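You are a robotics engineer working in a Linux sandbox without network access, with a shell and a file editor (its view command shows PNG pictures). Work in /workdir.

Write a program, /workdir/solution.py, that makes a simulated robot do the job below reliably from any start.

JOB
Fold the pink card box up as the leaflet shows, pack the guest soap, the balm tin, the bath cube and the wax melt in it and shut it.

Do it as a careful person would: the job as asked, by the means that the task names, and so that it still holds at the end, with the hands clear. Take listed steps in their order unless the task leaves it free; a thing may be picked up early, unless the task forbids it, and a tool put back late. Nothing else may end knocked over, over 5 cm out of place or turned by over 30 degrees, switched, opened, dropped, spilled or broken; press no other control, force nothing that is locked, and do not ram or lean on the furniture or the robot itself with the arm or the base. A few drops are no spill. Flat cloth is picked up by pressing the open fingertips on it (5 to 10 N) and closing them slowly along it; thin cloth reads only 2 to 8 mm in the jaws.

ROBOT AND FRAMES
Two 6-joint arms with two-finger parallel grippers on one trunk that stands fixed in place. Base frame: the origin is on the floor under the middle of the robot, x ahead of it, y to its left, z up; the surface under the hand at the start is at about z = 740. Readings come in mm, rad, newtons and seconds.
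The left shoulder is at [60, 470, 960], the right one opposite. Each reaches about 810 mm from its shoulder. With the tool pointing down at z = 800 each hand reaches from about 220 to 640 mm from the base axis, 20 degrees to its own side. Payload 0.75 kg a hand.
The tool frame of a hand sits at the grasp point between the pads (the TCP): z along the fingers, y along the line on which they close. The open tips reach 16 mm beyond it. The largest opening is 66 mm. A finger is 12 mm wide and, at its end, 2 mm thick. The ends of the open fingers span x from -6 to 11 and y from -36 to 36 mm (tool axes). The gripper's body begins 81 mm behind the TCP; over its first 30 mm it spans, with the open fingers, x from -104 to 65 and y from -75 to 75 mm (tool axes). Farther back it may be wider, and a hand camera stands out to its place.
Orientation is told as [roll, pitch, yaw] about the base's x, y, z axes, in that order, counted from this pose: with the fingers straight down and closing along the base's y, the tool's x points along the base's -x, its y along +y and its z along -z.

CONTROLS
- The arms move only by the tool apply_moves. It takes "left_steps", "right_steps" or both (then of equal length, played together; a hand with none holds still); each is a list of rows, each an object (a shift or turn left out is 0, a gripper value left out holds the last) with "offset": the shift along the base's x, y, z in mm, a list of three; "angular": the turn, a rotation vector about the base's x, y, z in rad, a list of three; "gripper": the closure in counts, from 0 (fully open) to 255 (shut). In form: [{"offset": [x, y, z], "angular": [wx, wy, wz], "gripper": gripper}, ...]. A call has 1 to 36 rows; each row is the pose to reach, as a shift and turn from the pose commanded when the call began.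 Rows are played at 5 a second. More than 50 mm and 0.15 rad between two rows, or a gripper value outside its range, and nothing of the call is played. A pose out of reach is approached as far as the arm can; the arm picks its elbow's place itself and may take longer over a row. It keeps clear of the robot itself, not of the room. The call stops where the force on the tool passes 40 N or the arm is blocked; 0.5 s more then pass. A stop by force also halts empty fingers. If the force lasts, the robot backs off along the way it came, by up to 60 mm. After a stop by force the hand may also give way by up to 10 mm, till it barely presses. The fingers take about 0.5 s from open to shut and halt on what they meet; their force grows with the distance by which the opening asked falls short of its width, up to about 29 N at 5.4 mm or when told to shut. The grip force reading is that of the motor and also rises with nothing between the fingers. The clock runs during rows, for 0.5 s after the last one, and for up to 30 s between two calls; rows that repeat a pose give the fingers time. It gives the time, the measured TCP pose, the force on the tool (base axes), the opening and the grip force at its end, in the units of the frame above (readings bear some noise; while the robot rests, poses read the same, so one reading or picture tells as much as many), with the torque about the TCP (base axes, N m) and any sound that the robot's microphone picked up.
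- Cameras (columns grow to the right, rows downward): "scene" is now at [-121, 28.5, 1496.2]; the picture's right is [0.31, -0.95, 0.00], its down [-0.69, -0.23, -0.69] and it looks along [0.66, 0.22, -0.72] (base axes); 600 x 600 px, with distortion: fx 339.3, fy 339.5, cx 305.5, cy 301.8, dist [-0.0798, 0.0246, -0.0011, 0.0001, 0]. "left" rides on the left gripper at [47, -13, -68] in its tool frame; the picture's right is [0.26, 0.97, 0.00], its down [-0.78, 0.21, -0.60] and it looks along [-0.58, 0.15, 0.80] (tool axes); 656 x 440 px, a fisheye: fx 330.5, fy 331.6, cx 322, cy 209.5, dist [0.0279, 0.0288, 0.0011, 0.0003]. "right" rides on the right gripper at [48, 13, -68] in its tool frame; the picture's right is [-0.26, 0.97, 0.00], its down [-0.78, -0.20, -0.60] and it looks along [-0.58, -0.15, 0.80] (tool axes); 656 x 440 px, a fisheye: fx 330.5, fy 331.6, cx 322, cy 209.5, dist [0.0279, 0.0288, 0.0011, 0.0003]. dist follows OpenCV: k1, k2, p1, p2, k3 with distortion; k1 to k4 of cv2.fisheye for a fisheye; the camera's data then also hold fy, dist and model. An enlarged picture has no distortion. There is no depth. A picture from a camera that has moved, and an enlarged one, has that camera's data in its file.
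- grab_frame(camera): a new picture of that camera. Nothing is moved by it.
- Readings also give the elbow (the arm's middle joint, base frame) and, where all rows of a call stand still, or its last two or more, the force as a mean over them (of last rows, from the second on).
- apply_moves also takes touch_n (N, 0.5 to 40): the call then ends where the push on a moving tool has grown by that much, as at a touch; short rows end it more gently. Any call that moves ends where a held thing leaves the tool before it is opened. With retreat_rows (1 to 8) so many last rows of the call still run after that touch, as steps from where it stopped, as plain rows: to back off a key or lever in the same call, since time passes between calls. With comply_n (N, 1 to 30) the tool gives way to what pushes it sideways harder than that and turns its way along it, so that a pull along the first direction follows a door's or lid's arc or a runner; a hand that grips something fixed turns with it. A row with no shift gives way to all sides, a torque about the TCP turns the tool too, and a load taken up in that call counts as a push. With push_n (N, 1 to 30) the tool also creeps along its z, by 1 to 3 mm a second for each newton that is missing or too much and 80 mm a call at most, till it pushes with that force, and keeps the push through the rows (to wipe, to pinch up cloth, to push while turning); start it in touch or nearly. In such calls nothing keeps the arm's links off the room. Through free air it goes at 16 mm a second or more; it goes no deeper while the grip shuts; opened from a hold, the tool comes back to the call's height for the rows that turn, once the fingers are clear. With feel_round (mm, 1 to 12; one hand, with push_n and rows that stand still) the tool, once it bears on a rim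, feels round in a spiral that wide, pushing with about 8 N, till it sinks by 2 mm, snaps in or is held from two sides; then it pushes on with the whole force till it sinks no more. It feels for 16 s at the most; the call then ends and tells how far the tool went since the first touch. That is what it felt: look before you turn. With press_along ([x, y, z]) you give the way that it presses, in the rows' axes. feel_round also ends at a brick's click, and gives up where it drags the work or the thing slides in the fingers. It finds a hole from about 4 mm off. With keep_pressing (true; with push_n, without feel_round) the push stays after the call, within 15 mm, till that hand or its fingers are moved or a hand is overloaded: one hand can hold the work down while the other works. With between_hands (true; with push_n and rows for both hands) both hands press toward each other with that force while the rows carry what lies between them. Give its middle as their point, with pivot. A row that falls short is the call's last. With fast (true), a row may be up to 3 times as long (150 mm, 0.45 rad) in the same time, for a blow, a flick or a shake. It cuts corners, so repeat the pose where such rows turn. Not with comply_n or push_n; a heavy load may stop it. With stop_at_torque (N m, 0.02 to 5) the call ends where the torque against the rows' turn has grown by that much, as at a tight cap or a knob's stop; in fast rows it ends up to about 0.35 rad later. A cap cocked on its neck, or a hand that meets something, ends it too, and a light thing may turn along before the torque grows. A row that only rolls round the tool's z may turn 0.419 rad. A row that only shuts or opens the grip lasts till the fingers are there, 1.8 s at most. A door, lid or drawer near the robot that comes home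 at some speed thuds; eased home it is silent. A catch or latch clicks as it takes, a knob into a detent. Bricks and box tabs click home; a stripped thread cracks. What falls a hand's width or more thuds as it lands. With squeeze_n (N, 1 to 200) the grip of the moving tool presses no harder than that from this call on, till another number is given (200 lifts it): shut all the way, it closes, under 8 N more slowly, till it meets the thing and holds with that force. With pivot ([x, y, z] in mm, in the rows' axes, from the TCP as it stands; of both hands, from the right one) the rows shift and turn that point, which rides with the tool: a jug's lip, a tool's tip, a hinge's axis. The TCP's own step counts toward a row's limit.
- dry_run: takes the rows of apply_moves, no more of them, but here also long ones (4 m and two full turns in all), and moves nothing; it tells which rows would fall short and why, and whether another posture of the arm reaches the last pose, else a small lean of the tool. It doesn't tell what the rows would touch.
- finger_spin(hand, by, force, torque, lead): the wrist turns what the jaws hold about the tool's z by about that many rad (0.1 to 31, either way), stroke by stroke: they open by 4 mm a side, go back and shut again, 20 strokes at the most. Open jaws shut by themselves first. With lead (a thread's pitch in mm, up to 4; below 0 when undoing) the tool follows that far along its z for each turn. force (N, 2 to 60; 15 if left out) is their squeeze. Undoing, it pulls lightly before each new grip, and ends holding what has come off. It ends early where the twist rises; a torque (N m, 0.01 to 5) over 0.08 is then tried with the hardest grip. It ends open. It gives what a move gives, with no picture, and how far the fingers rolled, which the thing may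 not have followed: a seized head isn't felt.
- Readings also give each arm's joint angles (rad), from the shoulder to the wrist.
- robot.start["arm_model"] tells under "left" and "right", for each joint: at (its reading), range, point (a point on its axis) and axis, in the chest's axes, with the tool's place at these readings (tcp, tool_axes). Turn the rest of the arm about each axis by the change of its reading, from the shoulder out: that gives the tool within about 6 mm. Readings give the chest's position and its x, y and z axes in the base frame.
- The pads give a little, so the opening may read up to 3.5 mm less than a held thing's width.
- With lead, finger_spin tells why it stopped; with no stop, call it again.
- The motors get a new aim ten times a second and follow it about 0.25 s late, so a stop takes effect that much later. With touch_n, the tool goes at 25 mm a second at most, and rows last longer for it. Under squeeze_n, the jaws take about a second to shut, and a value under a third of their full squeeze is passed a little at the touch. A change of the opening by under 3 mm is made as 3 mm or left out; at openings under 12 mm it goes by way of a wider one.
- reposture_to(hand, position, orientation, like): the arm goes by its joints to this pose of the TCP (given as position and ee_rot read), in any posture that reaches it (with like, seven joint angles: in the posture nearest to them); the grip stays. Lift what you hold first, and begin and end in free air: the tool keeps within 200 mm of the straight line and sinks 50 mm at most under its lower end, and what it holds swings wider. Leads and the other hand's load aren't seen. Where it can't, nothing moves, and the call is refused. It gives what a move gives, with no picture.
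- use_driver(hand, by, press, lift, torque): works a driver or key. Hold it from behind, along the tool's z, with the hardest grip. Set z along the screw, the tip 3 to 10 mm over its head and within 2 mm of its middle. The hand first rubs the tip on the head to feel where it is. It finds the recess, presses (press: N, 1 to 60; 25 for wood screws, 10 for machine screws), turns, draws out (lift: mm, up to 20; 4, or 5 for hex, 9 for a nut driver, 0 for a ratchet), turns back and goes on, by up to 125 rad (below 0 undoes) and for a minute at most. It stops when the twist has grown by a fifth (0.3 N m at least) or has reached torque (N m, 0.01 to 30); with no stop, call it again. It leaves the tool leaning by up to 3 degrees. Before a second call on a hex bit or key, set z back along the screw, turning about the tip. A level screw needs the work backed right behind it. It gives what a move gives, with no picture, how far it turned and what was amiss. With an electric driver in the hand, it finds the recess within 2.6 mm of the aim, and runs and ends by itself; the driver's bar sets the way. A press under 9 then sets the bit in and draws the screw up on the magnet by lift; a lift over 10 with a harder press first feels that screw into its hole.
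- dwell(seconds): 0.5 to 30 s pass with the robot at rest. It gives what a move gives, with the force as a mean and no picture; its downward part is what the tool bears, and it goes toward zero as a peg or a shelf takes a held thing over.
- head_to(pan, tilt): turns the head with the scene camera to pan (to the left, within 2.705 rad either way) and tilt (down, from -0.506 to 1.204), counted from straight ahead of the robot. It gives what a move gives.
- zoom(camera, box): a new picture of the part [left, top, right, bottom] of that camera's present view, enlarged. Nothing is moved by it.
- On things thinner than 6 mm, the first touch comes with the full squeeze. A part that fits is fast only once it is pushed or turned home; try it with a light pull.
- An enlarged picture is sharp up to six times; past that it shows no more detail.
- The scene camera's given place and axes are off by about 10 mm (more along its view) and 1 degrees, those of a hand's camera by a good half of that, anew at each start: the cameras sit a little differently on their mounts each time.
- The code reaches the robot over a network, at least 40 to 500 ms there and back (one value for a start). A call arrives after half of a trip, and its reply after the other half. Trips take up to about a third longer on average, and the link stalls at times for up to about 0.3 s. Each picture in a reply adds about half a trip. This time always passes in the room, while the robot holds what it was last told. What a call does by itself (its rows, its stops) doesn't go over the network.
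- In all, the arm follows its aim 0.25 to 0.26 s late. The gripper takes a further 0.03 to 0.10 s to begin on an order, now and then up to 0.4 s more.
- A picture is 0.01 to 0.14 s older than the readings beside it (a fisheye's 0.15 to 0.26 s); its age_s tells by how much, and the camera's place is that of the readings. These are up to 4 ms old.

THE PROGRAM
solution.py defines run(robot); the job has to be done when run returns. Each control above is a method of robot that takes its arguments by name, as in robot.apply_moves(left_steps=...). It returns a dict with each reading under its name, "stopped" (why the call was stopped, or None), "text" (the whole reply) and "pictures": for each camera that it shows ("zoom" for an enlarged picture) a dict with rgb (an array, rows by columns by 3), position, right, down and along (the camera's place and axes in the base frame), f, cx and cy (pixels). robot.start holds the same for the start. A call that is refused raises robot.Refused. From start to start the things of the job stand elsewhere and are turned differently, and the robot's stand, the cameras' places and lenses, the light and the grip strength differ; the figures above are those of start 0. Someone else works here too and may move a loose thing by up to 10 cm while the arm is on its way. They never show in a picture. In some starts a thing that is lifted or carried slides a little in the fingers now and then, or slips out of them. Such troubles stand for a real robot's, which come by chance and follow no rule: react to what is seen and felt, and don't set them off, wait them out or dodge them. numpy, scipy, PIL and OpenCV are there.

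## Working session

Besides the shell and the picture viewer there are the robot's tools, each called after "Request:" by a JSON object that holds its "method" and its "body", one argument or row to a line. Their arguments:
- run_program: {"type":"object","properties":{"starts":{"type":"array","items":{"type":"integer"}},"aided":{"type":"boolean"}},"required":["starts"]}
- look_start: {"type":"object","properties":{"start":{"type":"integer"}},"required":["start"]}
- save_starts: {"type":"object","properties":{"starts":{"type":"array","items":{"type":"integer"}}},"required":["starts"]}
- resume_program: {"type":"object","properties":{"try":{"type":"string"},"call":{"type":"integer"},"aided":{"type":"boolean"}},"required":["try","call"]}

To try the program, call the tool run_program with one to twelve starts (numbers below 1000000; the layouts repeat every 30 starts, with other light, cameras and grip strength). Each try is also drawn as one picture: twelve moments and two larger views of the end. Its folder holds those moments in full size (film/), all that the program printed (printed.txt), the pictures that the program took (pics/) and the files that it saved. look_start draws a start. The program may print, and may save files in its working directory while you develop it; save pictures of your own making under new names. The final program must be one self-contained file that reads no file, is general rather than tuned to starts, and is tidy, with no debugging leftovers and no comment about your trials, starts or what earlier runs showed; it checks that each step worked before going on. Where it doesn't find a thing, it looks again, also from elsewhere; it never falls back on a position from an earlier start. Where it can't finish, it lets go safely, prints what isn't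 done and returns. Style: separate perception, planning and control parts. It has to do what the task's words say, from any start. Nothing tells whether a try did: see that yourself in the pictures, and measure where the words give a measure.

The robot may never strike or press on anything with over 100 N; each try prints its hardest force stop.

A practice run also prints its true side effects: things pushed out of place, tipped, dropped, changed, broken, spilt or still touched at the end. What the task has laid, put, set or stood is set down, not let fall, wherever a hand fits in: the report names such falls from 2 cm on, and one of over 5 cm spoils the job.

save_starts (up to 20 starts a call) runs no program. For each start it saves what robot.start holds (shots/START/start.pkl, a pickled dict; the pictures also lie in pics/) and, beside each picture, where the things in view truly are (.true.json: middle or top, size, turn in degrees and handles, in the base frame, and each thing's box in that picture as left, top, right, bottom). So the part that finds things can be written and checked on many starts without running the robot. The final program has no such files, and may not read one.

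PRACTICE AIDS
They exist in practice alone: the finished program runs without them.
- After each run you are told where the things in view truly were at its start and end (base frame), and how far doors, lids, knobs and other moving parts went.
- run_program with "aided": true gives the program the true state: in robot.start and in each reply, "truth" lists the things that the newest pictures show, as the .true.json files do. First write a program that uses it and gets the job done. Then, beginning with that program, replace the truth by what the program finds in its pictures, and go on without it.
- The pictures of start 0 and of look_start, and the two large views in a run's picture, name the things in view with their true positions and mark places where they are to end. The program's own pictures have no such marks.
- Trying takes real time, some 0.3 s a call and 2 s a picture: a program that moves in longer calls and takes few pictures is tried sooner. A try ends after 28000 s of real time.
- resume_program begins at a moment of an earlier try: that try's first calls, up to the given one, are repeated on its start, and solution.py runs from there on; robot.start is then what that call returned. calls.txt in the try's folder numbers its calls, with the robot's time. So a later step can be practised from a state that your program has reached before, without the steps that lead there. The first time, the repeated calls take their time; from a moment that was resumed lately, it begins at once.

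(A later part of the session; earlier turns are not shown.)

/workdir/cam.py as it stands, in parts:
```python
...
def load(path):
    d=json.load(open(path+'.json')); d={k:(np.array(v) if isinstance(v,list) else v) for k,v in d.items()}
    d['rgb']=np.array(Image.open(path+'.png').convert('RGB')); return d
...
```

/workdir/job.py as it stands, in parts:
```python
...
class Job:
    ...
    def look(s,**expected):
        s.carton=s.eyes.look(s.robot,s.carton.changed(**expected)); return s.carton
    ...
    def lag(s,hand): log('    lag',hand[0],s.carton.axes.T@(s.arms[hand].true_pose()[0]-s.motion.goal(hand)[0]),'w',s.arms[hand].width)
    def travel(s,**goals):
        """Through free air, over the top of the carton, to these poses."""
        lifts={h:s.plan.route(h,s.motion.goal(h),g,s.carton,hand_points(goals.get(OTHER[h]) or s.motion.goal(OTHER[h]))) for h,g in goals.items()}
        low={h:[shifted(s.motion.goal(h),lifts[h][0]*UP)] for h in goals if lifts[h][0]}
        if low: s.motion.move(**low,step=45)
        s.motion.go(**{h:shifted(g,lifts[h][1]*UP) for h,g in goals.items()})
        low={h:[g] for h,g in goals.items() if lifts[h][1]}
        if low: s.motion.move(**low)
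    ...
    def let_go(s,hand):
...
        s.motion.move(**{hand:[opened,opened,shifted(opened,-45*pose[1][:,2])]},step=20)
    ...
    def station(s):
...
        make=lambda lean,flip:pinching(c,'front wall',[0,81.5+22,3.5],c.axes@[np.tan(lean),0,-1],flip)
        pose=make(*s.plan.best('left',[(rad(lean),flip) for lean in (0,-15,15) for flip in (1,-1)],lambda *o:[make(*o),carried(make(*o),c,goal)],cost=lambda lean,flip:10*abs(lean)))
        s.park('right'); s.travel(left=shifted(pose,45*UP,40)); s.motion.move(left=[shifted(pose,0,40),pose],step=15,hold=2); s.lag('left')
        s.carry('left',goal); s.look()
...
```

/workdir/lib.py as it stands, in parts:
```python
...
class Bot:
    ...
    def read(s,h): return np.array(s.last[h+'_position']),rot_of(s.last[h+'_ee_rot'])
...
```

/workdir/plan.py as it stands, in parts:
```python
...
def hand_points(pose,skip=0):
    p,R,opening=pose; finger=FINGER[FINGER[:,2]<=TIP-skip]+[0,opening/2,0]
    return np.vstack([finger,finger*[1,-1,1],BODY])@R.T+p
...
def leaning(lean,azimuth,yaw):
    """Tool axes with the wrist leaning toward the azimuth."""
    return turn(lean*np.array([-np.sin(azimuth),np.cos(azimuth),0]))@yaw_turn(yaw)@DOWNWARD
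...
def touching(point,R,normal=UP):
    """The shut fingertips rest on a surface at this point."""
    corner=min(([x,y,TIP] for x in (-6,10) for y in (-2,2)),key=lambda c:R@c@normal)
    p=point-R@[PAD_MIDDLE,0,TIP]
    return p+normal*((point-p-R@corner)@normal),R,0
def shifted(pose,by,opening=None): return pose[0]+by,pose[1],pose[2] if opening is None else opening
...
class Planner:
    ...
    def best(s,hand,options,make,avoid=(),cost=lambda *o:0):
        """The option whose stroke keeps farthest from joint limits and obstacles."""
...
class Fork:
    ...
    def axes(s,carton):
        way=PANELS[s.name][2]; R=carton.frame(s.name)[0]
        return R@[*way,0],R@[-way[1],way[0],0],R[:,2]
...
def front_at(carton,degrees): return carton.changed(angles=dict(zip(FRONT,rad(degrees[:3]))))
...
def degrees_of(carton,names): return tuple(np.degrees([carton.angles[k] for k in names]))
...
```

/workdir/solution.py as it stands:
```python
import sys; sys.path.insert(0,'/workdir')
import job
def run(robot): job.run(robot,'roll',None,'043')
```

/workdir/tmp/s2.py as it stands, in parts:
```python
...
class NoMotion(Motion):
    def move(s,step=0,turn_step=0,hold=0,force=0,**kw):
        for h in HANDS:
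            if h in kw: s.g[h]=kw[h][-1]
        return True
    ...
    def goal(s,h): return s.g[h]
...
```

```bash
cd /workdir; cat job.py dev.py sel.sh fake.py l.sh mont.py
```

```text
from dev import *
PARK={'left':(np.array([330,330,930.]),leaning(rad(15),np.pi/2,0)),'right':(np.array([330,-450,930.]),leaning(rad(15),-np.pi/2,0))}
OTHER={'left':'right','right':'left'}
class Job:
    def __init__(s,robot):
        s.robot=robot; s.motion=Motion(robot); s.arms=s.motion.arms; s.plan=Planner(s.arms); s.eyes=TruthEyes(robot)
        s.carton=from_truth(robot.start.get('truth',[]),flat_carton(493,-20,rad(9)))
    def look(s,**expected):
        s.carton=s.eyes.look(s.robot,s.carton.changed(**expected)); return s.carton
    def tip(s,hand,finger=0):
        p,R=s.arms[hand].true_pose(); return p+R@[PAD_MIDDLE,finger*s.arms[hand].width/2,TIP]
    def lag(s,hand): log('    lag',hand[0],s.carton.axes.T@(s.arms[hand].true_pose()[0]-s.motion.goal(hand)[0]),'w',s.arms[hand].width)
    def travel(s,**goals):
        """Through free air, over the top of the carton, to these poses."""
        lifts={h:s.plan.route(h,s.motion.goal(h),g,s.carton,hand_points(goals.get(OTHER[h]) or s.motion.goal(OTHER[h]))) for h,g in goals.items()}
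        low={h:[shifted(s.motion.goal(h),lifts[h][0]*UP)] for h in goals if lifts[h][0]}
        if low: s.motion.move(**low,step=45)
        s.motion.go(**{h:shifted(g,lifts[h][1]*UP) for h,g in goals.items()})
        low={h:[g] for h,g in goals.items() if lifts[h][1]}
        if low: s.motion.move(**low)
    def park(s,*hands): s.travel(**{h:(*PARK[h],s.arms[h].opening) for h in hands})
    def hold(s,hand,pose,force):
        s.travel(**{hand:shifted(pose,25*UP)})
        s.motion.move(**{hand:[pose]},step=12)
        s.motion.move(**{hand:[pose]},force={hand:-force*UP})
    def drag(s,goal):
        for _ in range(3):
            c=s.carton
            if np.linalg.norm(c.centre-goal.centre)<12 and abs(wrap(c.yaw()-goal.yaw()))<rad(3): return
            spots={'left':(60,160,HALF_CARD),'right':(0,-305,HALF_CARD)}
            poses={h:s.plan.press(h,[c.at('base',spot)],also=lambda pose:[carried(pose,c,goal)]) for h,spot in spots.items()}
            s.travel(**{h:shifted(p,25*UP) for h,p in poses.items()})
            s.motion.move(**{h:[p] for h,p in poses.items()},step=12)
            s.motion.move(**{h:[p] for h,p in poses.items()},force={h:-4*UP for h in HANDS})
            ends={h:carried(p,c,goal) for h,p in poses.items()}
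            s.motion.move(**{h:[p] for h,p in ends.items()},step=10,force={h:-4*UP+2.5*unit(ends[h][0]-poses[h][0]) for h in HANDS})
            for h in HANDS: s.lag(h)
            s.motion.move(**{h:[shifted(p,40*UP)] for h,p in ends.items()})
            s.carton=goal; s.park(*HANDS); s.look()
    def raise_lid(s):
        c=s.carton
        s.hold('left',s.plan.press('left',[c.at('base',[x,-60,HALF_CARD]) for x in (0,-30)]),20)
        for attempt in range(5):
            c=s.carton; inward=c.axes[:,1]; rest=c.angles['lid']
            if rest>rad(20): break
            height=c.at('flap',[0,-327.6,-HALF_CARD])[2]-TABLE; flat=height<4
            tilt,depth=(rad(5),0) if flat else (rad(30),min(12,height-1))
            R=tool(c.axes@[0,np.sin(tilt),-np.cos(tilt)],inward)
            def edge(t):
                bent=c.changed(angles={'back wall':rad(15)*np.tanh((t-rest)/rad(16)),'lid':t})
                return fingertip_at(bent.at('flap',[0,-327.6,-HALF_CARD])+depth*R[:,2],R,OPEN,-1)
            path=[edge(t) for t in rest+(rad(60)-rest)*np.linspace(0,1,11)**1.4]; out=-(9+depth)*inward
            push,down=(12*inward,-4*UP) if flat else (2*inward,0*UP)
            s.travel(right=shifted(path[0],20*UP+out))
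            s.motion.move(right=[shifted(path[0],out)],step=8,force={'right':down})
            s.motion.move(right=[path[0]],step=4,force={'right':push+down})
            s.motion.move(right=path[1:],step=45,force={'right':push},hold=2); s.look()
            s.motion.move(right=path[-2:4:-1],step=25,force={'right':push})
            s.motion.move(right=[shifted(path[5],-25*inward)]); s.look()
        s.park(*HANDS); s.look()
    def level(s,c=None):
        c=c or s.carton; return c.changed(centre=[*c.centre[:2],TABLE+HALF_CARD],axes=yaw_turn(c.yaw()))
    def seesaw(s,left=0):
        """The right hand presses the raised lid down, which lifts the rest."""
        c=s.carton; spot=[0,-255,HALF_CARD]; flat=c.changed(angles={'lid':left})
        pose=s.plan.press('right',[flat.at('lid',spot)]); first=touching(c.at('lid',spot),pose[1])
        s.travel(right=shifted(first,15*UP)); s.motion.move(right=[first,pose],step=8,hold=1); s.lag('right')
        return lambda t:between(pose,shifted(first,10*UP),t)+(0,)
    def take(s,hand,name,alongs,starts,last,lower,also=lambda f:[],depth=32):
        c=s.carton; level=s.level(); other=OTHER[hand]
        def make(*o):
            f=Fork(name,*o,depth); return f.arc(level,last,f.start,25)+f.approach(c,level)+also(f)
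        options=[(al,rad(st),rad(lean),flip) for al in alongs for st in starts for lean in range(-35,36,7) for flip in (1,-1)]
        option=s.plan.best(hand,options,make,[hand_points(s.motion.goal(other))],lambda al,st,lean,flip:8*abs(lean)+20*st)
        f=Fork(name,*option,depth); f.last=last
        path=f.approach(c,level); end=f.pose(level,f.start)
        s.travel(**{hand:path[0]}); s.motion.move(**{hand:path[1:3]},step=12); s.lag(hand)
        T=np.linspace(0,1,9)[1:]
        s.motion.move(**{hand:[between(path[2],end,t)+(OPEN*(1-t),) for t in T],other:[lower(t) for t in T]},hold=1); s.lag(hand); s.look()
        for _ in range(3):
            if s.arms[hand].width<5: break
            s.motion.move(**{hand:[shifted(end,0,s.arms[hand].width+3),end]},hold=1); s.lag(hand)
        return f
    def fold(s,hand,f):
        level=s.level(); rest=0.6*(f.last-rad(15))
        s.motion.move(**{hand:f.arc(level,f.start,f.last)},step=15,hold=1); s.lag(hand); s.look()
        s.motion.move(**{hand:f.arc(level,f.last,rest)},step=20); s.look(angles=f.bent(level,rest).angles); f.rest=rest
    def let_go(s,hand):
        pose=s.motion.goal(hand); opened=shifted(pose,0,s.arms[hand].width+20)
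        s.motion.move(**{hand:[opened,opened,shifted(opened,-45*pose[1][:,2])]},step=20)
    def far_side(s):
        lower=s.seesaw(); s.look(); level=s.level()
        s.fork=s.take('left','far side',(60,),(45,52,58),rad(108),lower,also=lambda f:[f.pose(level.tilted(rad(22)),rad(56))])
        s.park('right'); s.fold('left',s.fork)
    def near_side(s):
        level=s.level(); f=s.fork; lifted=lambda t:f.pose(level.tilted(rad(22)*t),f.rest)
        s.motion.move(left=[lifted(t) for t in (.33,.66,1)],step=20,hold=1); s.look()
        g=s.take('right','near side',(25,45),(45,52,58),rad(108),lambda t:lifted(1-t))
        s.let_go('left'); s.park('left'); s.fold('right',g); s.fork=g
    def carry(s,hand,goal):
        pose=s.motion.goal(hand); c=s.level(); T=np.linspace(0,1,5)[1:]
        stops=[c.changed(centre=c.centre+t*(goal.centre-c.centre),axes=yaw_turn(c.yaw()+t*wrap(goal.yaw()-c.yaw()))) for t in T]
        s.motion.move(**{hand:[carried(pose,c,stop) for stop in stops]},step=20,hold=1); s.carton=stops[-1]
    def obstacles(s,*but): return panel_points(s.carton,[k for k in PANELS if k not in but and k!='base'],10)
    def ear(s,hand,name,last):
        c=s.carton; avoid=[hand_points(s.motion.goal(OTHER[hand]))]
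        away=unit((c.crease(name)[0]-s.arms[hand].chain.shoulder)*[1,1,0])
        make=lambda lean,off,flip:ear_stroke(c,name,last,np.tan(lean)*yaw_turn(off)@away-UP,flip)
        option=s.plan.best(hand,[(rad(lean),rad(off),flip) for lean in (0,10,20,30) for off in (-40,0,40) for flip in (1,-1)],lambda *o:make(*o)[::2],avoid,lambda lean,off,flip:15*lean+abs(off))
        path=make(*option)
        s.travel(**{hand:shifted(path[0],-42*path[0][1][:,2],36)}); s.motion.move(**{hand:[shifted(path[0],0,36),path[0]]},step=15,hold=2); s.lag(hand)
        s.motion.move(**{hand:path[1:]+path[-1:]+path[-2:-6:-1]},step=15); s.let_go(hand); s.look(angles={name:0.55*last})
    def front_ears(s):
        s.let_go('right'); c=s.look()
        s.hold('right',s.plan.press('right',[c.at('base',[0,-55,HALF_CARD])],avoid=[s.obstacles(),c.at('base',box_points((-150,150),(0,100),(100,200)))]),18); s.look()
        for name in ('near side','far side'): s.press_over(name,rad(157))
    def press_over(s,name,last):
        c=s.carton; avoid=[hand_points(s.motion.goal('right'))]
        option=s.plan.best('left',[(rad(lean),rad(roll)) for lean in (0,10,20,30) for roll in (0,90,180,270)],lambda *o:side_stroke(c,name,last,*o)[0][::2],avoid,lambda lean,roll:10*abs(lean-rad(10)))
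        path,loads=side_stroke(c,name,last,*option); s.travel(left=path[0])
        s.motion.move(left=path[1:],force={'left':loads},step=12)
        def watch(F): log('    F',c.axes.T@F); s.lag('left'); s.look()
        s.motion.follow('left',path[-1:],loads[-1:],28,watch=watch)
        back=path[-2:len(path)//3:-1]; s.motion.move(left=back+[shifted(back[-1],45*UP)],step=20); s.look(angles={name:rad(88),**{k:rad(-32) for k in PANELS if PANELS[k][0]==name}})
    def front_ears2(s):
        for name in ('near front ear','far front ear'): s.ear('left',name,rad(148))
        s.park('left')
    def front_bend(s):
        lower=s.seesaw(); s.look(); level=s.level(); keys=[(16,18,18),(10,14,82),(62,8,28),(32,4,38)]
        f=s.take('left','inner wall',(0,),(52,),rad(100),lower,also=lambda f:[f.pose(front_at(level,k)) for k in keys[1:3]]); c=s.level()
        s.hold('right',s.plan.press('right',[c.at('base',[0,-45,HALF_CARD])],avoid=[s.obstacles(),c.at('base',box_points((-100,100),(-10,100),(110,300)))]),25); c=s.level(s.look())
        for i in range(3):
            s.motion.move(left=[f.pose(front_at(c,k)) for k in through(keys[i:i+2],12)],step=15,hold=1); s.lag('left'); s.look()
        s.let_go('left'); s.look()
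    def front_roll(s):
        c=s.carton
        option=s.plan.best('left',[(0,rad(lean),flip) for lean in (-20,-10,0,10,20) for flip in (1,-1)],lambda *o:(lambda p:[shifted(p[0],70*UP)]+p[::2])(front_stroke(c,*o)[0]),[hand_points(s.motion.goal('right'))],lambda along,lean,flip:20*abs(lean))
        path,loads=front_stroke(c,*option); s.travel(left=path[0])
        def watch(F): log('    F',c.axes.T@F); s.lag('left'); s.look()
        s.motion.move(left=path[1:-4],force={'left':loads[:-4]},step=12)
        s.motion.move(left=path[-4:-2],force={'left':loads[-4:-2]},step=6,hold=1)
        s.motion.move(left=path[-2:],force={'left':loads[-2:],'right':-10*UP},right=[s.motion.goal('right')],step=6,hold=2); s.lag('left')
        for _ in range(4):
            s.motion.move(left=[shifted(path[-1],0,s.arms['left'].width+3),shifted(path[-1],0,0)],force={'left':loads[-1]},hold=2); s.lag('left')
            if s.arms['left'].width<10.5: break
        s.let_go('left'); s.look(angles=front_at(c,(90,90,90)).angles)
    def lock(s):
        c=s.carton; spot=c.at('base',[0,77,54.5]); pose=touching(spot,tool(-UP,c.axes[:,0]))
        s.travel(left=shifted(pose,12*UP))
        for force in (0,15,25):
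            s.motion.move(left=[pose],force={'left':-force*UP},step=6,hold=1); s.lag('left'); s.look()
    def station(s):
        c=s.carton; goal=flat_carton(400,0,rad(-22))
        make=lambda lean,flip:pinching(c,'front wall',[0,81.5+22,3.5],c.axes@[np.tan(lean),0,-1],flip)
        pose=make(*s.plan.best('left',[(rad(lean),flip) for lean in (0,-15,15) for flip in (1,-1)],lambda *o:[make(*o),carried(make(*o),c,goal)],cost=lambda lean,flip:10*abs(lean)))
        s.park('right'); s.travel(left=shifted(pose,45*UP,40)); s.motion.move(left=[shifted(pose,0,40),pose],step=15,hold=2); s.lag('left')
        s.carry('left',goal); s.look()
    def back_ears(s):
        for name in ('near back ear','far back ear'): s.ear('right',name,rad(150))
        s.let_go('left'); s.park('right')
    def pull_back(s):
        c=s.carton
        s.hold('left',s.plan.press('left',[c.at('base',[0,y,HALF_CARD]) for y in (-55,-45)],avoid=[s.obstacles(),c.at('base',box_points((-90,90),(-120,-80),(50,200)))]),22)
        keys=[(0,45,0),(12,58,0),(35,52,0),(58,37,0),(28,28,0)]; loads=[(0,0),(2,6),(0,11),(0,15),(0,0)]
        def make(lean,flip):
            f=Fork('flap',0,0,lean,flip); return [f.pose(bent_to(c,BACK,k)) for k in keys]
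        lean,flip=s.plan.best('right',[(rad(lean),flip) for lean in (-30,-15,0,15,30) for flip in (1,-1)],make,[hand_points(s.motion.goal('left'))],lambda lean,flip:10*abs(lean))
        f=Fork('flap',0,0,lean,flip); start=bent_to(c,BACK,keys[0]); closed=f.pose(start)
        ready=shifted(f.pose(start,None,OPEN,across=OPEN/2-4),f.edge(c)-f.edge(start)); back=-closed[1][:,2]
        s.travel(right=shifted(ready,45*unit(back*[1,1,0])))
        s.motion.move(right=[ready],step=15); s.look()
        s.motion.move(right=[between(ready,closed,t)+(OPEN*(1-t),) for t in np.linspace(0,1,9)[1:]],hold=1); s.lag('right'); s.look()
        s.regrip('right')
        for i in range(4):
            states=through([keys[j]+loads[j] for j in (i,i+1)],10)
            s.motion.move(right=[f.pose(bent_to(c,BACK,k)) for k in states],force={'right':[c.axes@[0,*k[3:]] for k in states]},step=20); s.lag('right'); s.look(angles=bent_to(c,BACK,states[-1]).angles)
        s.let_go('right'); s.look()
    def regrip(s,hand):
        pose=s.motion.goal(hand)
        for _ in range(3):
            if s.arms[hand].width<5: break
            s.motion.move(**{hand:[shifted(pose,0,s.arms[hand].width+3),pose]},hold=1); s.lag(hand)
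    def push_back(s):
        c=s.carton; b,l=degrees_of(c,BACK[:2]); keys=[(b,l,25,0,0),(b+15,l+5,28,4,3),(65,l+10,35,7,2),(90,l+12,45,7,-2)]
        option=s.plan.best('right',[(rad(lean),flip) for lean in (-30,-15,0,15,30) for flip in (1,-1)],lambda *o:back_stroke(c,keys,*o)[0][::2],[hand_points(s.motion.goal('left'))],lambda lean,flip:10*abs(lean))
        path,loads=back_stroke(c,keys,*option); out=shifted(path[0],-70*c.axes[:,1])
        s.travel(right=out); s.motion.move(right=[path[0]]); s.look()
        s.motion.move(right=path[1:],force={'right':loads},step=12,hold=1); s.lag('right'); s.look()
        s.motion.move(right=path[-2:2:-1]+[out],step=20); s.look(angles=bent_to(c,BACK,(46,32,0)).angles)
    def wing(s,name):
        c=s.carton; avoid=[hand_points(s.motion.goal('left'))]
        option=s.plan.best('right',[(rad(lean),flip) for lean in (25,35) for flip in (1,-1)],lambda *o:wing_stroke(c,name,rad(125),*o)[::2],avoid,lambda lean,flip:-5*lean)
        path=wing_stroke(c,name,rad(125),*option)
        s.travel(right=shifted(path[0],-45*path[0][1][:,2],44)); s.motion.move(right=[shifted(path[0],0,44)],step=15); s.motion.move(right=[path[0]],hold=2); s.regrip('right'); s.lag('right'); s.look()
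        s.motion.move(right=path[1:],step=15,hold=1); s.lag('right'); s.look()
        s.motion.move(right=path[-2:len(path)//2-1:-1],step=20); s.let_go('right'); c=s.look(angles={name:rad(60)})
        option=s.plan.best('right',[(rad(lean),flip) for lean in (-15,0,15) for flip in (1,-1)],lambda *o:crimp_stroke(c,name,*o)[0][::2],avoid,lambda lean,flip:10*abs(lean))
        path,loads=crimp_stroke(c,name,*option)
        s.travel(right=shifted(path[0],-45*path[0][1][:,2])); s.motion.move(right=[path[0]],step=15)
        for part in (slice(0,-4),slice(-4,-2),slice(-2,None)):
            s.motion.move(right=path[1:][part],force={'right':loads[part]},step=10,hold=1); s.lag('right'); s.look()
        s.motion.move(right=[shifted(path[-1],0,s.arms['right'].width+3),shifted(path[-1],0,0)],hold=2); s.lag('right'); s.look()
        back=path[-2:2:-1]; s.motion.move(right=back+[shifted(back[-1],-45*back[-1][1][:,2])],step=20); s.look(angles={name:rad(90)})
    def flap(s):
        c=s.carton; b,l=degrees_of(c,BACK[:2]); avoid=[hand_points(s.motion.goal('left'))]
        def make(lay,lean,flip):
            f=Fork('flap',0,0,lean,flip); return [f.pose(bent_to(c,BACK,k)) for k in [(b,l,0)]+through([(b,l,0),(b-.4*lay,l-.6*lay,105),(b-.2*lay,l-.3*lay,55)],12)]
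        option=s.plan.best('right',[(lay,rad(lean),flip) for lay in (20,35,50) for lean in (-30,-15,0,15,30) for flip in (1,-1)],lambda *o:make(*o)[::2],avoid,lambda lay,lean,flip:10*abs(lean)+.3*lay)
        path=make(*option)
        s.travel(right=shifted(path[0],-45*path[0][1][:,2],44)); s.motion.move(right=[shifted(path[0],0,44)],step=15); s.motion.move(right=[path[0]],hold=2); s.regrip('right'); s.lag('right')
        s.motion.move(right=path[1:-5],step=20,hold=1); s.lag('right'); s.look()
        s.motion.move(right=path[-5:],step=20); s.let_go('right'); s.look(angles={'flap':rad(55)})
    def stages(s):
        return [('drag',lambda:(s.park(*HANDS),s.look(),s.drag(flat_carton(390,-30,rad(30))))),('lid',s.raise_lid),('far',s.far_side),('near',s.near_side),('ears',s.front_ears),('ears2',s.front_ears2),('bend',s.front_bend),('roll',s.front_roll),('lock',s.lock),('station',s.station),('backears',s.back_ears),('pull',s.pull_back),('push',s.push_back),('wing1',lambda:s.wing('near wing')),('wing2',lambda:s.wing('far wing')),('flap',s.flap)]
def run(robot,first=None,last=None,src=None):
    robot=Counted(robot)
    if src:
        job=pickle.load(open(src if src[0]=='/' else glob.glob(f'/workdir/runs/{src}*/ck_{first}.pkl')[0],'rb')); robot.n=job.n; job.robot=job.motion.robot=robot
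    else:
        job=Job(robot)
        for h,x in pickle.load(open('/workdir/tmp/cal_0.pkl','rb')).items(): job.arms[h].calib=x
    on=first is None
    for name,f in job.stages()+[('end',None)]:
        on=on or name==first
        if not on: continue
        job.n=robot.n; job.robot=job.motion.robot=job.motion.reply=None; pickle.dump(job,open(f'ck_{name}.pkl','wb')); job.robot=job.motion.robot=robot
        log('==',name,'at call',robot.n)
        if name==last or f is None: break
        f()
# dev only: call counting, checkpoints, truth-based eyes
import pickle,os,glob
from plan import *
from cam import project
NAMES={'right side':'near side','left side':'far side','right front ear':'near front ear','left front ear':'far front ear','right back ear':'near back ear','left back ear':'far back ear','right lid wing':'near wing','left lid wing':'far wing','lid flap':'flap'}
PIVOT={'near wing':(-92.1,-209.3),'far wing':(92.1,-209.3)}
class Counted:
    def __init__(s,robot,n=0): s.robot=robot; s.n=n; s.start=robot.start; s.Refused=robot.Refused
    def __getattr__(s,k):
        f=getattr(s.robot,k)
        def g(**kw): s.n+=1; return f(**kw)
        return g
def from_truth(truth,old):
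    ang=dict(old.angles); P=[];Q=[]
    T={NAMES.get(t['name'][14:],t['name'][14:]):t for t in truth if t['name'].startswith('pink card box')}
    for k,t in T.items():
        if 'now' in t: ang[k]=rad(t['now'])
    c=Carton([0,0,0],np.eye(3),ang)
    for k,t in T.items():
        if k=='': P.append([0,0,0]); Q.append(t['centre'])
        elif 'pivot' in t and (PANELS[k][0]=='base' or PANELS[k][0] in T): P.append(c.at(PANELS[k][0],[*PIVOT.get(k,PANELS[k][1]),0])); Q.append(t['pivot'])
    if len(P)<4: return old.changed(angles=ang)
    P=np.array(P,float);Q=np.array(Q,float); U,_,V=np.linalg.svd((Q-Q.mean(0)).T@(P-P.mean(0))); R=U@np.diag([1,1,np.linalg.det(U@V)])@V
    t=Q.mean(0)-R@P.mean(0)
    if t[2]<741.9 and R[2,2]>.9999: t[2]=741.4; R=yaw_turn(Carton(t,R).yaw())
    return Carton(t,R,ang)
def show(c,old=None):
    return f"({c.centre[0]:.0f},{c.centre[1]:.0f},{c.centre[2]-741.4:.0f}) th{np.degrees(c.yaw()):.1f} tilt({np.degrees(c.axes[2,0]):.0f},{np.degrees(c.axes[2,1]):.0f}) "+' '.join(f"{''.join(w[0] for w in k.split()) if ' ' in k else k}={np.degrees(v):.0f}" for k,v in c.angles.items() if (abs(v)>.015 if old is None else abs(v-old.angles[k])>.012))
class TruthEyes:
    def __init__(s,robot): s.scene={k:v for k,v in robot.start['pictures']['scene'].items() if k!='rgb'}
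    def look(s,robot,old):
        u,v=project(s.scene,old.at('base',[0,-60,20])); r=robot.zoom(camera='scene',box=[int(u-125),int(v-125),int(u+125),int(v+125)])
        if 'truth' not in r: return old
        s.truth=r['truth']; c=from_truth(r['truth'],old); log('   ',robot.n,show(c,getattr(s,'last',None))); s.last=c; return c
# sel.sh [SRC FIRST [LAST]] : write solution.py, dry-run it
cd /workdir
python3 - "$@" <<'P'
import sys
a=[x if x!='-' else None for x in sys.argv[1:]]+[None]*3
open('solution.py','w').write(f"import sys; sys.path.insert(0,'/workdir')\nimport job\ndef run(robot): job.run(robot,{a[1]!r},{a[2]!r},{a[0]!r})\n")
P
python3 fake.py "$@"
# offline dry run of solution.py with a perfectly tracking arm (checks reach and typos)
import sys,pickle,os,runpy,copy; sys.path.insert(0,'/workdir')
from core import *
from scipy.spatial.transform import Rotation as Rot
class Fake:
    class Refused(Exception): pass
    def __init__(s,n,box=None):
        s.start=pickle.load(open(f'/workdir/shots/{n}/start.pkl','rb')); s.r=dict(s.start); s.r['text']=''; s.r['stopped']=None
        s.a={h:Arm(h,s.start) for h in HANDS}; s.cmd={h:s.a[h].sent for h in HANDS}; s.box=box
    def apply_moves(s,**k):
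        for h in HANDS:
            if h+'_steps' not in k: continue
            p0,R0=s.cmd[h]; a=s.a[h]
            for row in k[h+'_steps']:
                p,R=p0+row['offset'],turn(row['angular'])@R0; a.q=a.chain.inverse(p,R)[0]
            s.cmd[h]=(p,R); a.q=a.q+SAG*a.chain.gravity(a.q); q=np.zeros(7); q[JOINTS]=a.q; p,R=a.chain.forward(a.q)[:2]
            s.r[h+'_joint angles']=q; s.r[h+'_position']=p; s.r[h+'_ee_rot']=Rot.from_matrix(R@DOWNWARD.T).as_euler('xyz')
        return dict(s.r)
    def zoom(s,**k):
        r=dict(s.r); r['pictures']=dict(r['pictures'],zoom=r['pictures']['scene'])
        if s.box: r['truth']=[{'name':'pink card box','centre':[s.box[0],s.box[1],741],'yaw':s.box[2]-180,'tilt':0}]
        return r
    grab_frame=zoom
    def dwell(s,**k): return dict(s.r)
if __name__=='__main__':
    os.chdir('/workdir/tmp'); import job
    a=[x if x!='-' else None for x in sys.argv[1:]]+[None]*3; f=Fake(0); o=job.pickle.load
    if a[0]:
        src=job.glob.glob(f'/workdir/runs/{a[0]}*/ck_{a[1]}.pkl')[0]; j=o(open(src,'rb')); f.cmd={h:j.arms[h].sent for h in HANDS}
        for h in HANDS: f.apply_moves(**{h+'_steps':[{'offset':np.zeros(3),'angular':np.zeros(3)}]})
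    try: job.run(f,a[1],a[2],a[0])
    finally: os.system("grep -E '!!|plan|==' log.txt; echo fake done")
d=$(ls -d /workdir/runs/* | sort -t/ -k4 -n | tail -1); echo $d
cat $d/log.txt | tr '\n' '~' | sed 's/~    lag/ lag/g; s/\(w [0-9.]*\)~    \([0-9]\)/\1 \2/g' | tr '~' '\n' | sed 's/ tilt(-*0,-*0)//; s/  */ /g; s/\[ /[/g; s/ \]/]/g'
import sys,glob,os
from PIL import Image, ImageDraw
# mont.py RUN [cols] [size] [from] [to] [filter]
run=sys.argv[1]
d=sorted(glob.glob(f'/workdir/runs/{run}*'))[-1] if run!='last' else sorted(glob.glob('/workdir/runs/*'),key=lambda p:(int(os.path.basename(p).split('_')[0]),p))[-1]
cols=int(sys.argv[2]) if len(sys.argv)>2 else 4; S=int(sys.argv[3]) if len(sys.argv)>3 else 400
fs=[f for f in sorted(glob.glob(d+'/pics/*.png'),key=lambda f:int(os.path.basename(f).split('_')[0])) if not os.path.basename(f).startswith('000')]
if len(sys.argv)>6: fs=[f for f in fs if any(k in os.path.basename(f) for k in sys.argv[6].split(','))]
if len(sys.argv)>5: fs=fs[int(sys.argv[4]):int(sys.argv[5]) or None]
W=Image.new('RGB',(cols*S,((len(fs)+cols-1)//cols)*S))
for i,f in enumerate(fs):
    im=Image.open(f).convert('RGB'); im.thumbnail((S,S),Image.LANCZOS) if max(im.size)>S else None
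    ImageDraw.Draw(im).text((3,3),os.path.basename(f)[:-4],fill=(255,255,0))
    W.paste(im,((i%cols)*S,(i//cols)*S))
W.save('/workdir/tmp/a.png'); print(d,len(fs))
```

```bash
cd /workdir; sh l.sh | tail -40; ls runs | tail -12; python3 mont.py last 4 380; cat runs/049_start0/log.txt | tail -30
```

```text
/workdir/runs/050_start0
== roll at call 181
 plan left [0.0, -0.17, 1.0] margin 15 lag l [0.8 3.1 -2.2] w 10.0 lag l [0.9 3.4 -0.3] w 9.6 189 (400,-28,0) th33.5 fw=62 wt=55 iw=63 fs=90 ffe=88 ns=90 nfe=88
== lock at call 189 lag l [0.3 -1.8 2.7] w 0.0 193 (400,-28,0) th33.5 fw=49 wt=54 iw=64 ffe=87 nfe=87 lag l [0.5 -0.5 -1.1] w 0.0 195 (400,-28,0) th33.5 tilt(0,0) fw=48 wt=56 iw=67 lag l [0.6 -0.4 -1.2] w 0.0 197 (400,-28,0) th33.5 tilt(0,0) wt=54 iw=68
== station at call 197
 plan left [-0.26, 1.0] margin 15
 !! route right (30, 0) -1
 !! room left 0.08 [43.9 18.8 111.3 69.7 30.6 -170.3]
 !! room left -0.06 [43.9 22. 112.3 76.8 29.3 -178.5]
039_start0
040_start0
041_start0
042_start0
043_start0
044_start0
045_start0
046_start0
047_start0
048_start0
049_start0
050_start0
/workdir/runs/050_start0 5
== roll at call 181
  plan left [0.0, -0.17, 1.0] margin 15
    F [ 0. -1. -7.]
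    lag l [ 1.2 -0.2 -1.5] w 44.0
    186 (399,-28,0) th33.3 tilt(0,0) fw=88 wt=97 iw=40 fs=90 ffe=90 ns=90 nfe=90
    F [ 0.  0. -9.]
    lag l [ 0.9  1.8 -4.5] w 33.2
    188 (399,-28,0) th33.3 tilt(0,0) iw=60
    F [-0.  3.  0.]
    lag l [0.8 2.6 0.6] w 11.2
    190 (400,-28,0) th33.4 tilt(0,0) fw=90 wt=69 iw=110
9.3
    lag l [0.6 2.7 1. ] w 9.6
    192 (400,-29,0) th33.5 tilt(0,0) iw=112
29.2
    lag l [0.6 2.7 2. ] w 9.6
    194 (400,-28,0) th33.6 tilt(0,0) 
28.9
    lag l [0.3 2.2 2.2] w 9.6
    196 (400,-29,0) th33.6 tilt(0,0) 
28.9
    lag l [0.3 2.4 3.4] w 9.6
    198 (400,-29,1) th33.7 tilt(-0,0) wt=69 iw=111
28.9
    lag l [0.5 2.1 2. ] w 9.6
    200 (400,-29,0) th33.6 tilt(0,0) wt=70 iw=110
    202 (400,-29,0) th33.7 tilt(0,0) fw=90 iw=109
== end at call 202
```

View /workdir/start0/pics/000_scene.png

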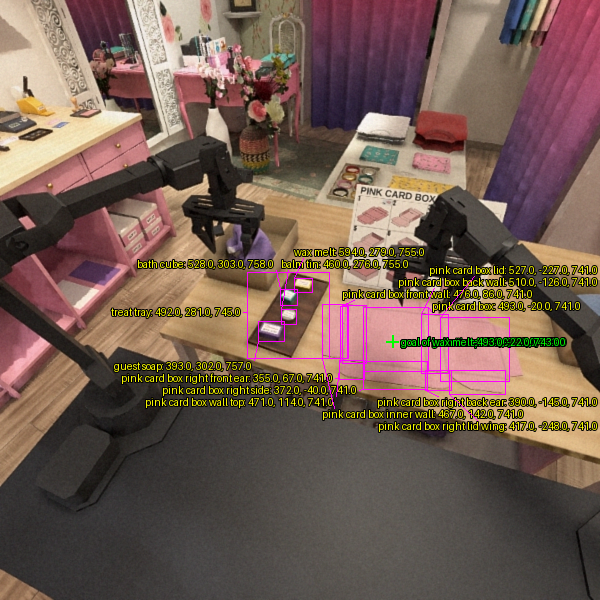

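```bash
cd /workdir; ls runs/049_start0 runs/049_start0/pics; python3 - <<'P'
import pickle,json,glob
import job
j=pickle.load(open('runs/049_start0/ck_end.pkl','rb'))
for t in j.eyes.truth:
    if any(k in t['name'] for k in ('front','top','inner','side')) or t['name']=='pink card box': print({k:v for k,v in t.items() if k not in('box',)})
P
tail -5 runs/049_start0/calls.txt | cut -c1-300; python3 mont.py 049 2 600 -2 0
```

```text
runs/049_start0:
calls.txt
ck_end.pkl
ck_roll.pkl
film
film.png
log.txt
pics
printed.txt
solution.py

runs/049_start0/pics:
219_zoom.json
219_zoom.png
224_zoom.json
224_zoom.png
226_zoom.json
226_zoom.png
228_zoom.json
228_zoom.png
230_zoom.json
230_zoom.png
233_zoom.json
233_zoom.png
235_zoom.json
235_zoom.png
237_zoom.json
237_zoom.png
239_zoom.json
239_zoom.png
241_zoom.json
241_zoom.png
{'name': 'pink card box', 'centre': [400.0, -29.0, 741.0], 'size': [193.0, 163.0, 3.0], 'yaw': -146.0, 'tilt': 0, 'foot_top_z': [740.0, 743.0]}
{'name': 'pink card box inside', 'top': [401.0, -30.0, 743.0], 'size': [166.0, 126.0], 'yaw': -146.0}
{'name': 'pink card box front wall', 'centre': [355.0, 39.0, 767.0], 'moves': 'turns', 'axis': [0.83, 0.55, 0.0], 'pivot': [355.0, 39.0, 741.0], 'now': 89.8, 'shut_open': [90.0, 0.0]}
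{'name': 'pink card box inner wall', 'centre': [359.0, 33.0, 770.0], 'handles': [[359.0, 33.0, 753.0]], 'moves': 'turns', 'axis': [0.83, 0.55, 0.0], 'pivot': [358.0, 34.0, 795.0], 'now': 109.0, 'shut_open': [90.0, 0.0]}
{'name': 'pink card box wall top', 'centre': [357.0, 36.0, 794.0], 'moves': 'turns', 'axis': [0.83, 0.55, 0.0], 'pivot': [355.0, 39.0, 793.0], 'now': 69.5, 'shut_open': [90.0, 0.0]}
{'name': 'pink card box left front ear', 'centre': [413.0, 74.0, 767.0], 'handles': [[394.0, 61.0, 757.0]], 'moves': 'turns', 'axis': [0.0, 0.0, 1.0], 'pivot': [437.0, 90.0, 768.0], 'now': 89.6, 'shut_open': [90.0, 0.0]}
{'name': 'pink card box right front ear', 'centre': [301.0, -1.0, 767.0], 'handles': [[320.0, 12.0, 763.0]], 'moves': 'turns', 'axis': [0.0, 0.0, -1.0], 'pivot': [277.0, -17.0, 768.0], 'now': 89.6, 'shut_open': [90.0, 0.0]}
{'name': 'pink card box right side', 'centre': [320.0, -82.0, 767.0], 'moves': 'turns', 'axis': [-0.55, 0.83, 0.0], 'pivot': [320.0, -82.0, 741.0], 'now': 89.9, 'shut_open': [90.0, 0.0]}
{'name': 'pink card box left side', 'centre': [481.0, 25.0, 767.0], 'moves': 'turns', 'axis': [0.55, -0.83, 0.0], 'pivot': [481.0, 25.0, 741.0], 'now': 89.9, 'shut_open': [90.0, 0.0]}
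198 343.0 s zoom
199 344.5 s apply_moves
200 344.7 s zoom
201 346.1 s apply_moves
202 346.4 s zoom
/workdir/runs/049_start0 2
```

View /workdir/tmp/a.png

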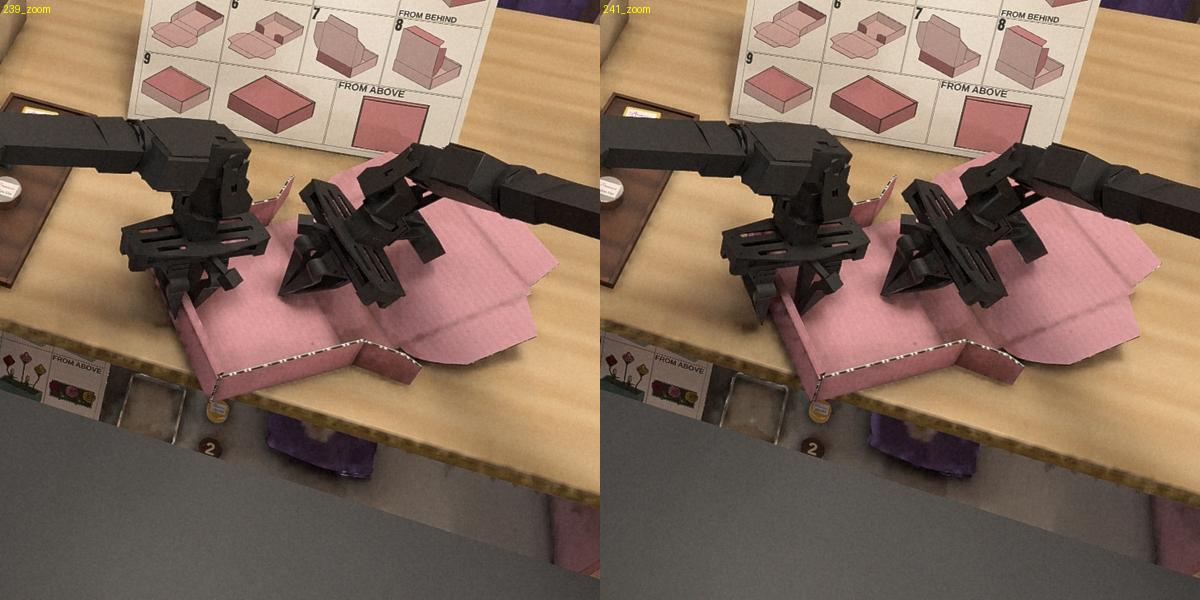

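```bash
cd /workdir; python3 - <<'P'
s=open('job.py').read()
a=s.index("        s.let_go('left'); s.look(angles=front_at(c,(90,90,90)).angles)")
b=s.index("    def station(s):")
s=s[:a]+'''        s.pinch=shifted(path[-1],0,0); s.fine()
    def fine(s):
        s.look(); log('     fine',np.round(degrees_of(s.carton,FRONT),1),'w',s.arms['left'].width,'grip',s.motion.reply.get('left_finger_force'))
    def lock(s):
        c=s.carton
        for n in (18,12,8):
            s.motion.move(left=[s.pinch],force={'left':-8*UP},hold=3,squeeze_n=n); s.lag('left'); s.fine()
        s.motion.move(left=[s.pinch],hold=3,squeeze_n=14); s.fine()
        options=[(x,rad(lean),c.yaw()-np.pi/2+rad(off),rad(roll)) for x in (-55,-75,55,75) for lean in (30,40,50,60) for off in (-45,-20,0,20,45) for roll in (0,90,180,270)]
        make=lambda x,lean,azimuth,roll:touching(c.at('base',[x,77.5,54.5]),leaning(lean,azimuth,azimuth+roll))
        pose=make(*s.plan.best('right',options,lambda *o:[make(*o),shifted(make(*o),12*UP)],[hand_points(s.motion.goal('left'))],lambda x,lean,*_:10*lean))
        s.motion.move(right=[shifted(s.motion.goal('right'),70*UP)])
        s.travel(right=shifted(pose,12*UP-30*c.axes[:,1])); s.motion.move(right=[shifted(pose,12*UP)])
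        for force in (0,15,25):
            s.motion.move(right=[pose],force={'right':-force*UP},step=6,hold=1); s.lag('right'); s.fine()
        for n in (8,4):
            s.motion.move(left=[s.pinch],hold=3,squeeze_n=n); s.lag('left'); s.fine()
        s.motion.move(left=[shifted(s.pinch,0,40)],hold=2,squeeze_n=200); s.fine()
        s.motion.move(right=[shifted(pose,12*UP)]); s.fine()
'''+s[b:]
open('job.py','w').write(s)
P
sh sel.sh 043 roll station
```

```text
== roll at call 181
  plan left [0.0, -0.17, 1.0] margin 15
== lock at call 191
  plan right [-75.0, 0.87, -1.77, 1.57] margin 29
== station at call 218
fake done
```

Request:
{"method": "resume_program", "body": {
  "try": "043_start0",
  "call": 181,
  "aided": true
}}

```text
start 0: the program ran to its end; ended at 365 s after 34 calls; force stops 0; side effects: treat box is still touched; treat box roll is still touched; picture: runs/051_start0/film.png
truly, at the start (base frame, mm): pink card box middle [493.0, -20.0, 741.0], turned -171.0 degrees; guest soap middle [393.0, 302.0, 757.0], turned -89.0 degrees; pink card box inside top [493.0, -22.0, 743.0], turned -171.0 degrees; balm tin middle [460.0, 276.0, 755.0], turned -93.0 degrees; bath cube middle [528.0, 303.0, 758.0], turned -100.0 degrees; wax melt middle [594.0, 279.0, 755.0], turned -87.0 degrees; pink card box right side middle [372.0, -40.0, 741.0], turned to 0.0 degrees (shut 90.0, open 0.0); pink card box right front ear middle [355.0, 67.0, 741.0], turned to -0.0 degrees (shut 90.0, open 0.0); pink card box right back ear middle [390.0, -145.0, 741.0], turned to 0.0 degrees (shut 90.0, open 0.0); pink card box front wall middle [476.0, 86.0, 741.0], turned to -0.0 degrees (shut 90.0, open 0.0); pink card box back wall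 middle [510.0, -126.0, 741.0], turned to -0.0 degrees (shut 90.0, open 0.0); pink card box wall top middle [471.0, 114.0, 741.0], turned to -0.0 degrees (shut 90.0, open 0.0); treat tray middle [492.0, 281.0, 745.0], turned -93.0 degrees; pink card box inner wall middle [467.0, 142.0, 741.0], turned to -0.0 degrees (shut 90.0, open 0.0); pink card box right lid wing middle [417.0, -248.0, 741.0], turned to 0.0 degrees (shut 90.0, open 0.0); pink card box lid middle [527.0, -227.0, 741.0], turned to 0.0 degrees (shut 90.0, open 0.0)
truly, at the end (base frame, mm): pink card box middle [396.0, -36.0, 750.0], turned -146.0 degrees; guest soap middle [393.0, 302.0, 757.0], turned -89.0 degrees; pink card box inside top [397.0, -38.0, 752.0], turned -146.0 degrees; balm tin middle [460.0, 276.0, 755.0], turned -93.0 degrees; bath cube middle [528.0, 303.0, 758.0], turned -100.0 degrees; wax melt middle [594.0, 279.0, 755.0], turned -87.0 degrees; pink card box front wall middle [352.0, 33.0, 776.0], turned to 89.5 degrees (shut 90.0, open 0.0); pink card box inner wall middle [356.0, 27.0, 777.0], turned to 99.2 degrees (shut 90.0, open 0.0); pink card box wall top middle [355.0, 31.0, 801.0], turned to 79.9 degrees (shut 90.0, open 0.0); pink card box right front ear middle [298.0, -8.0, 781.0], turned to 89.6 degrees (shut 90.0, open 0.0); pink card box right side middle [318.0, -89.0, 784.0], turned to 89.9 degrees (shut 90.0, open 0.0); pink card box left side middle [477.0, 19.0, 767.0], turned to 89.9 degrees (shut 90.0, open 0.0); pink card box right back ear middle [359.0, -182.0, 786.0], turned to -39.2 degrees (shut 90.0, open 0.0); pink card box back wall middle [456.0, -125.0, 750.0], turned to -0.8 degrees (shut 90.0, open 0.0); pink card box left back ear middle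 [548.0, -54.0, 766.0], turned to -39.7 degrees (shut 90.0, open 0.0); treat tray middle [492.0, 281.0, 745.0], turned -93.0 degrees
truly, parts that move: pink card box right side turns from 90 (shut) to 0 (open) degrees: 0 at the start, 0 to 90 on the way, 89.9 at the end; pink card box right front ear turns from 90 (shut) to 0 (open) degrees: -0 at the start, -0 to 90 on the way, 89.6 at the end; pink card box right back ear turns from 90 (shut) to 0 (open) degrees: 0 at the start, -39.2 to 0 on the way, -39.2 at the end; pink card box front wall turns from 90 (shut) to 0 (open) degrees: -0 at the start, -0 to 90.5 on the way, 89.5 at the end; pink card box back wall turns from 90 (shut) to 0 (open) degrees: -0 at the start, -1.7 to 1.1 on the way, -0.8 at the end; pink card box wall top turns from 90 (shut) to 0 (open) degrees: -0 at the start, -0 to 96.9 on the way, 79.9 at the end; pink card box inner wall turns from 90 (shut) to 0 (open) degrees: -0 at the start, -0 to 110.6 on the way, 99.2 at the end; pink card box right lid wing turns from 90 (shut) to 0 (open) degrees: 0 at the start, 0 to 0 on the way, 0 at the end
```

```bash
cd /workdir; sh l.sh; python3 mont.py last 4 400 -8 0
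```

```text
/workdir/runs/051_start0
== roll at call 181
 plan left [0.0, -0.17, 1.0] margin 15 lag l [0.9 3.2 -2.6] w 10.4 lag l [0.9 2.7 -1.] w 9.6 188 (400,-28,1) th33.5 tilt(0,1) fw=90 wt=76 iw=104 bw=1 fs=90 ffe=90 ns=90 nfe=90
 fine [90.5 76.5 103.9] w 9.6 grip 29.4
== lock at call 188 lag l [0.9 2.7 -3.3] w 10.0 190 (400,-28,0) th33.4 wt=78 iw=103 bw=0
 fine [90.5 77.8 102.6] w 10.0 grip 19.1 lag l [1. 2.8 -3.3] w 10.4 192 (400,-28,0) th33.5 
 fine [90.5 78. 102.3] w 10.4 grip 12.2 lag l [1. 2.8 -3.3] w 10.4 194 (400,-28,0) th33.5 
 fine [90.5 78.2 102.2] w 10.4 grip 9.7
 196 (400,-28,1) th33.5 tilt(-0,1) bw=1
 fine [90.5 78.2 102.2] w 9.6 grip 12.5
 plan right [-75.0, 0.87, -1.77, 1.57] margin 29 lag r [-1.2 2.5 0.8] w 0.0 203 (400,-30,2) th33.9 tilt(-0,1) 
 fine [90.3 78.2 102.2] w 9.6 grip 11.8 lag r [-2.3 2.3 -4.5] w 0.0 205 (401,-31,4) th33.5 tilt(2,-0) bw=-0
 fine [90.5 78.3 102.1] w 10.0 grip 13.5 lag r [-3.2 1.9 -5.4] w 0.0 207 (401,-31,4) th33.7 tilt(2,-0) 
 fine [90.5 78.7 101.7] w 10.0 grip 13.5 lag l [-1. 0.4 0.4] w 10.4 209 (401,-31,4) th33.9 tilt(3,-0) bw=-1
 fine [90.5 79.3 101.1] w 10.4 grip 9.7
 text: heard: click, click lag l [-1.3 0.2 0.3] w 11.2 211 (401,-32,6) th33.7 tilt(3,-2) 
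 fine [90.5 79.4 101.] w 11.2 grip 5.8
 213 (400,-32,7) th33.9 tilt(3,-2) iw=100
 fine [90.2 79.6 99.5] w 40.4 grip 0.1
 215 (396,-36,9) th33.9 tilt(-5,-0) fw=90 bw=-1
 fine [89.5 79.9 99.2] w 40.4 grip 0.1
== station at call 215
/workdir/runs/051_start0 8
```

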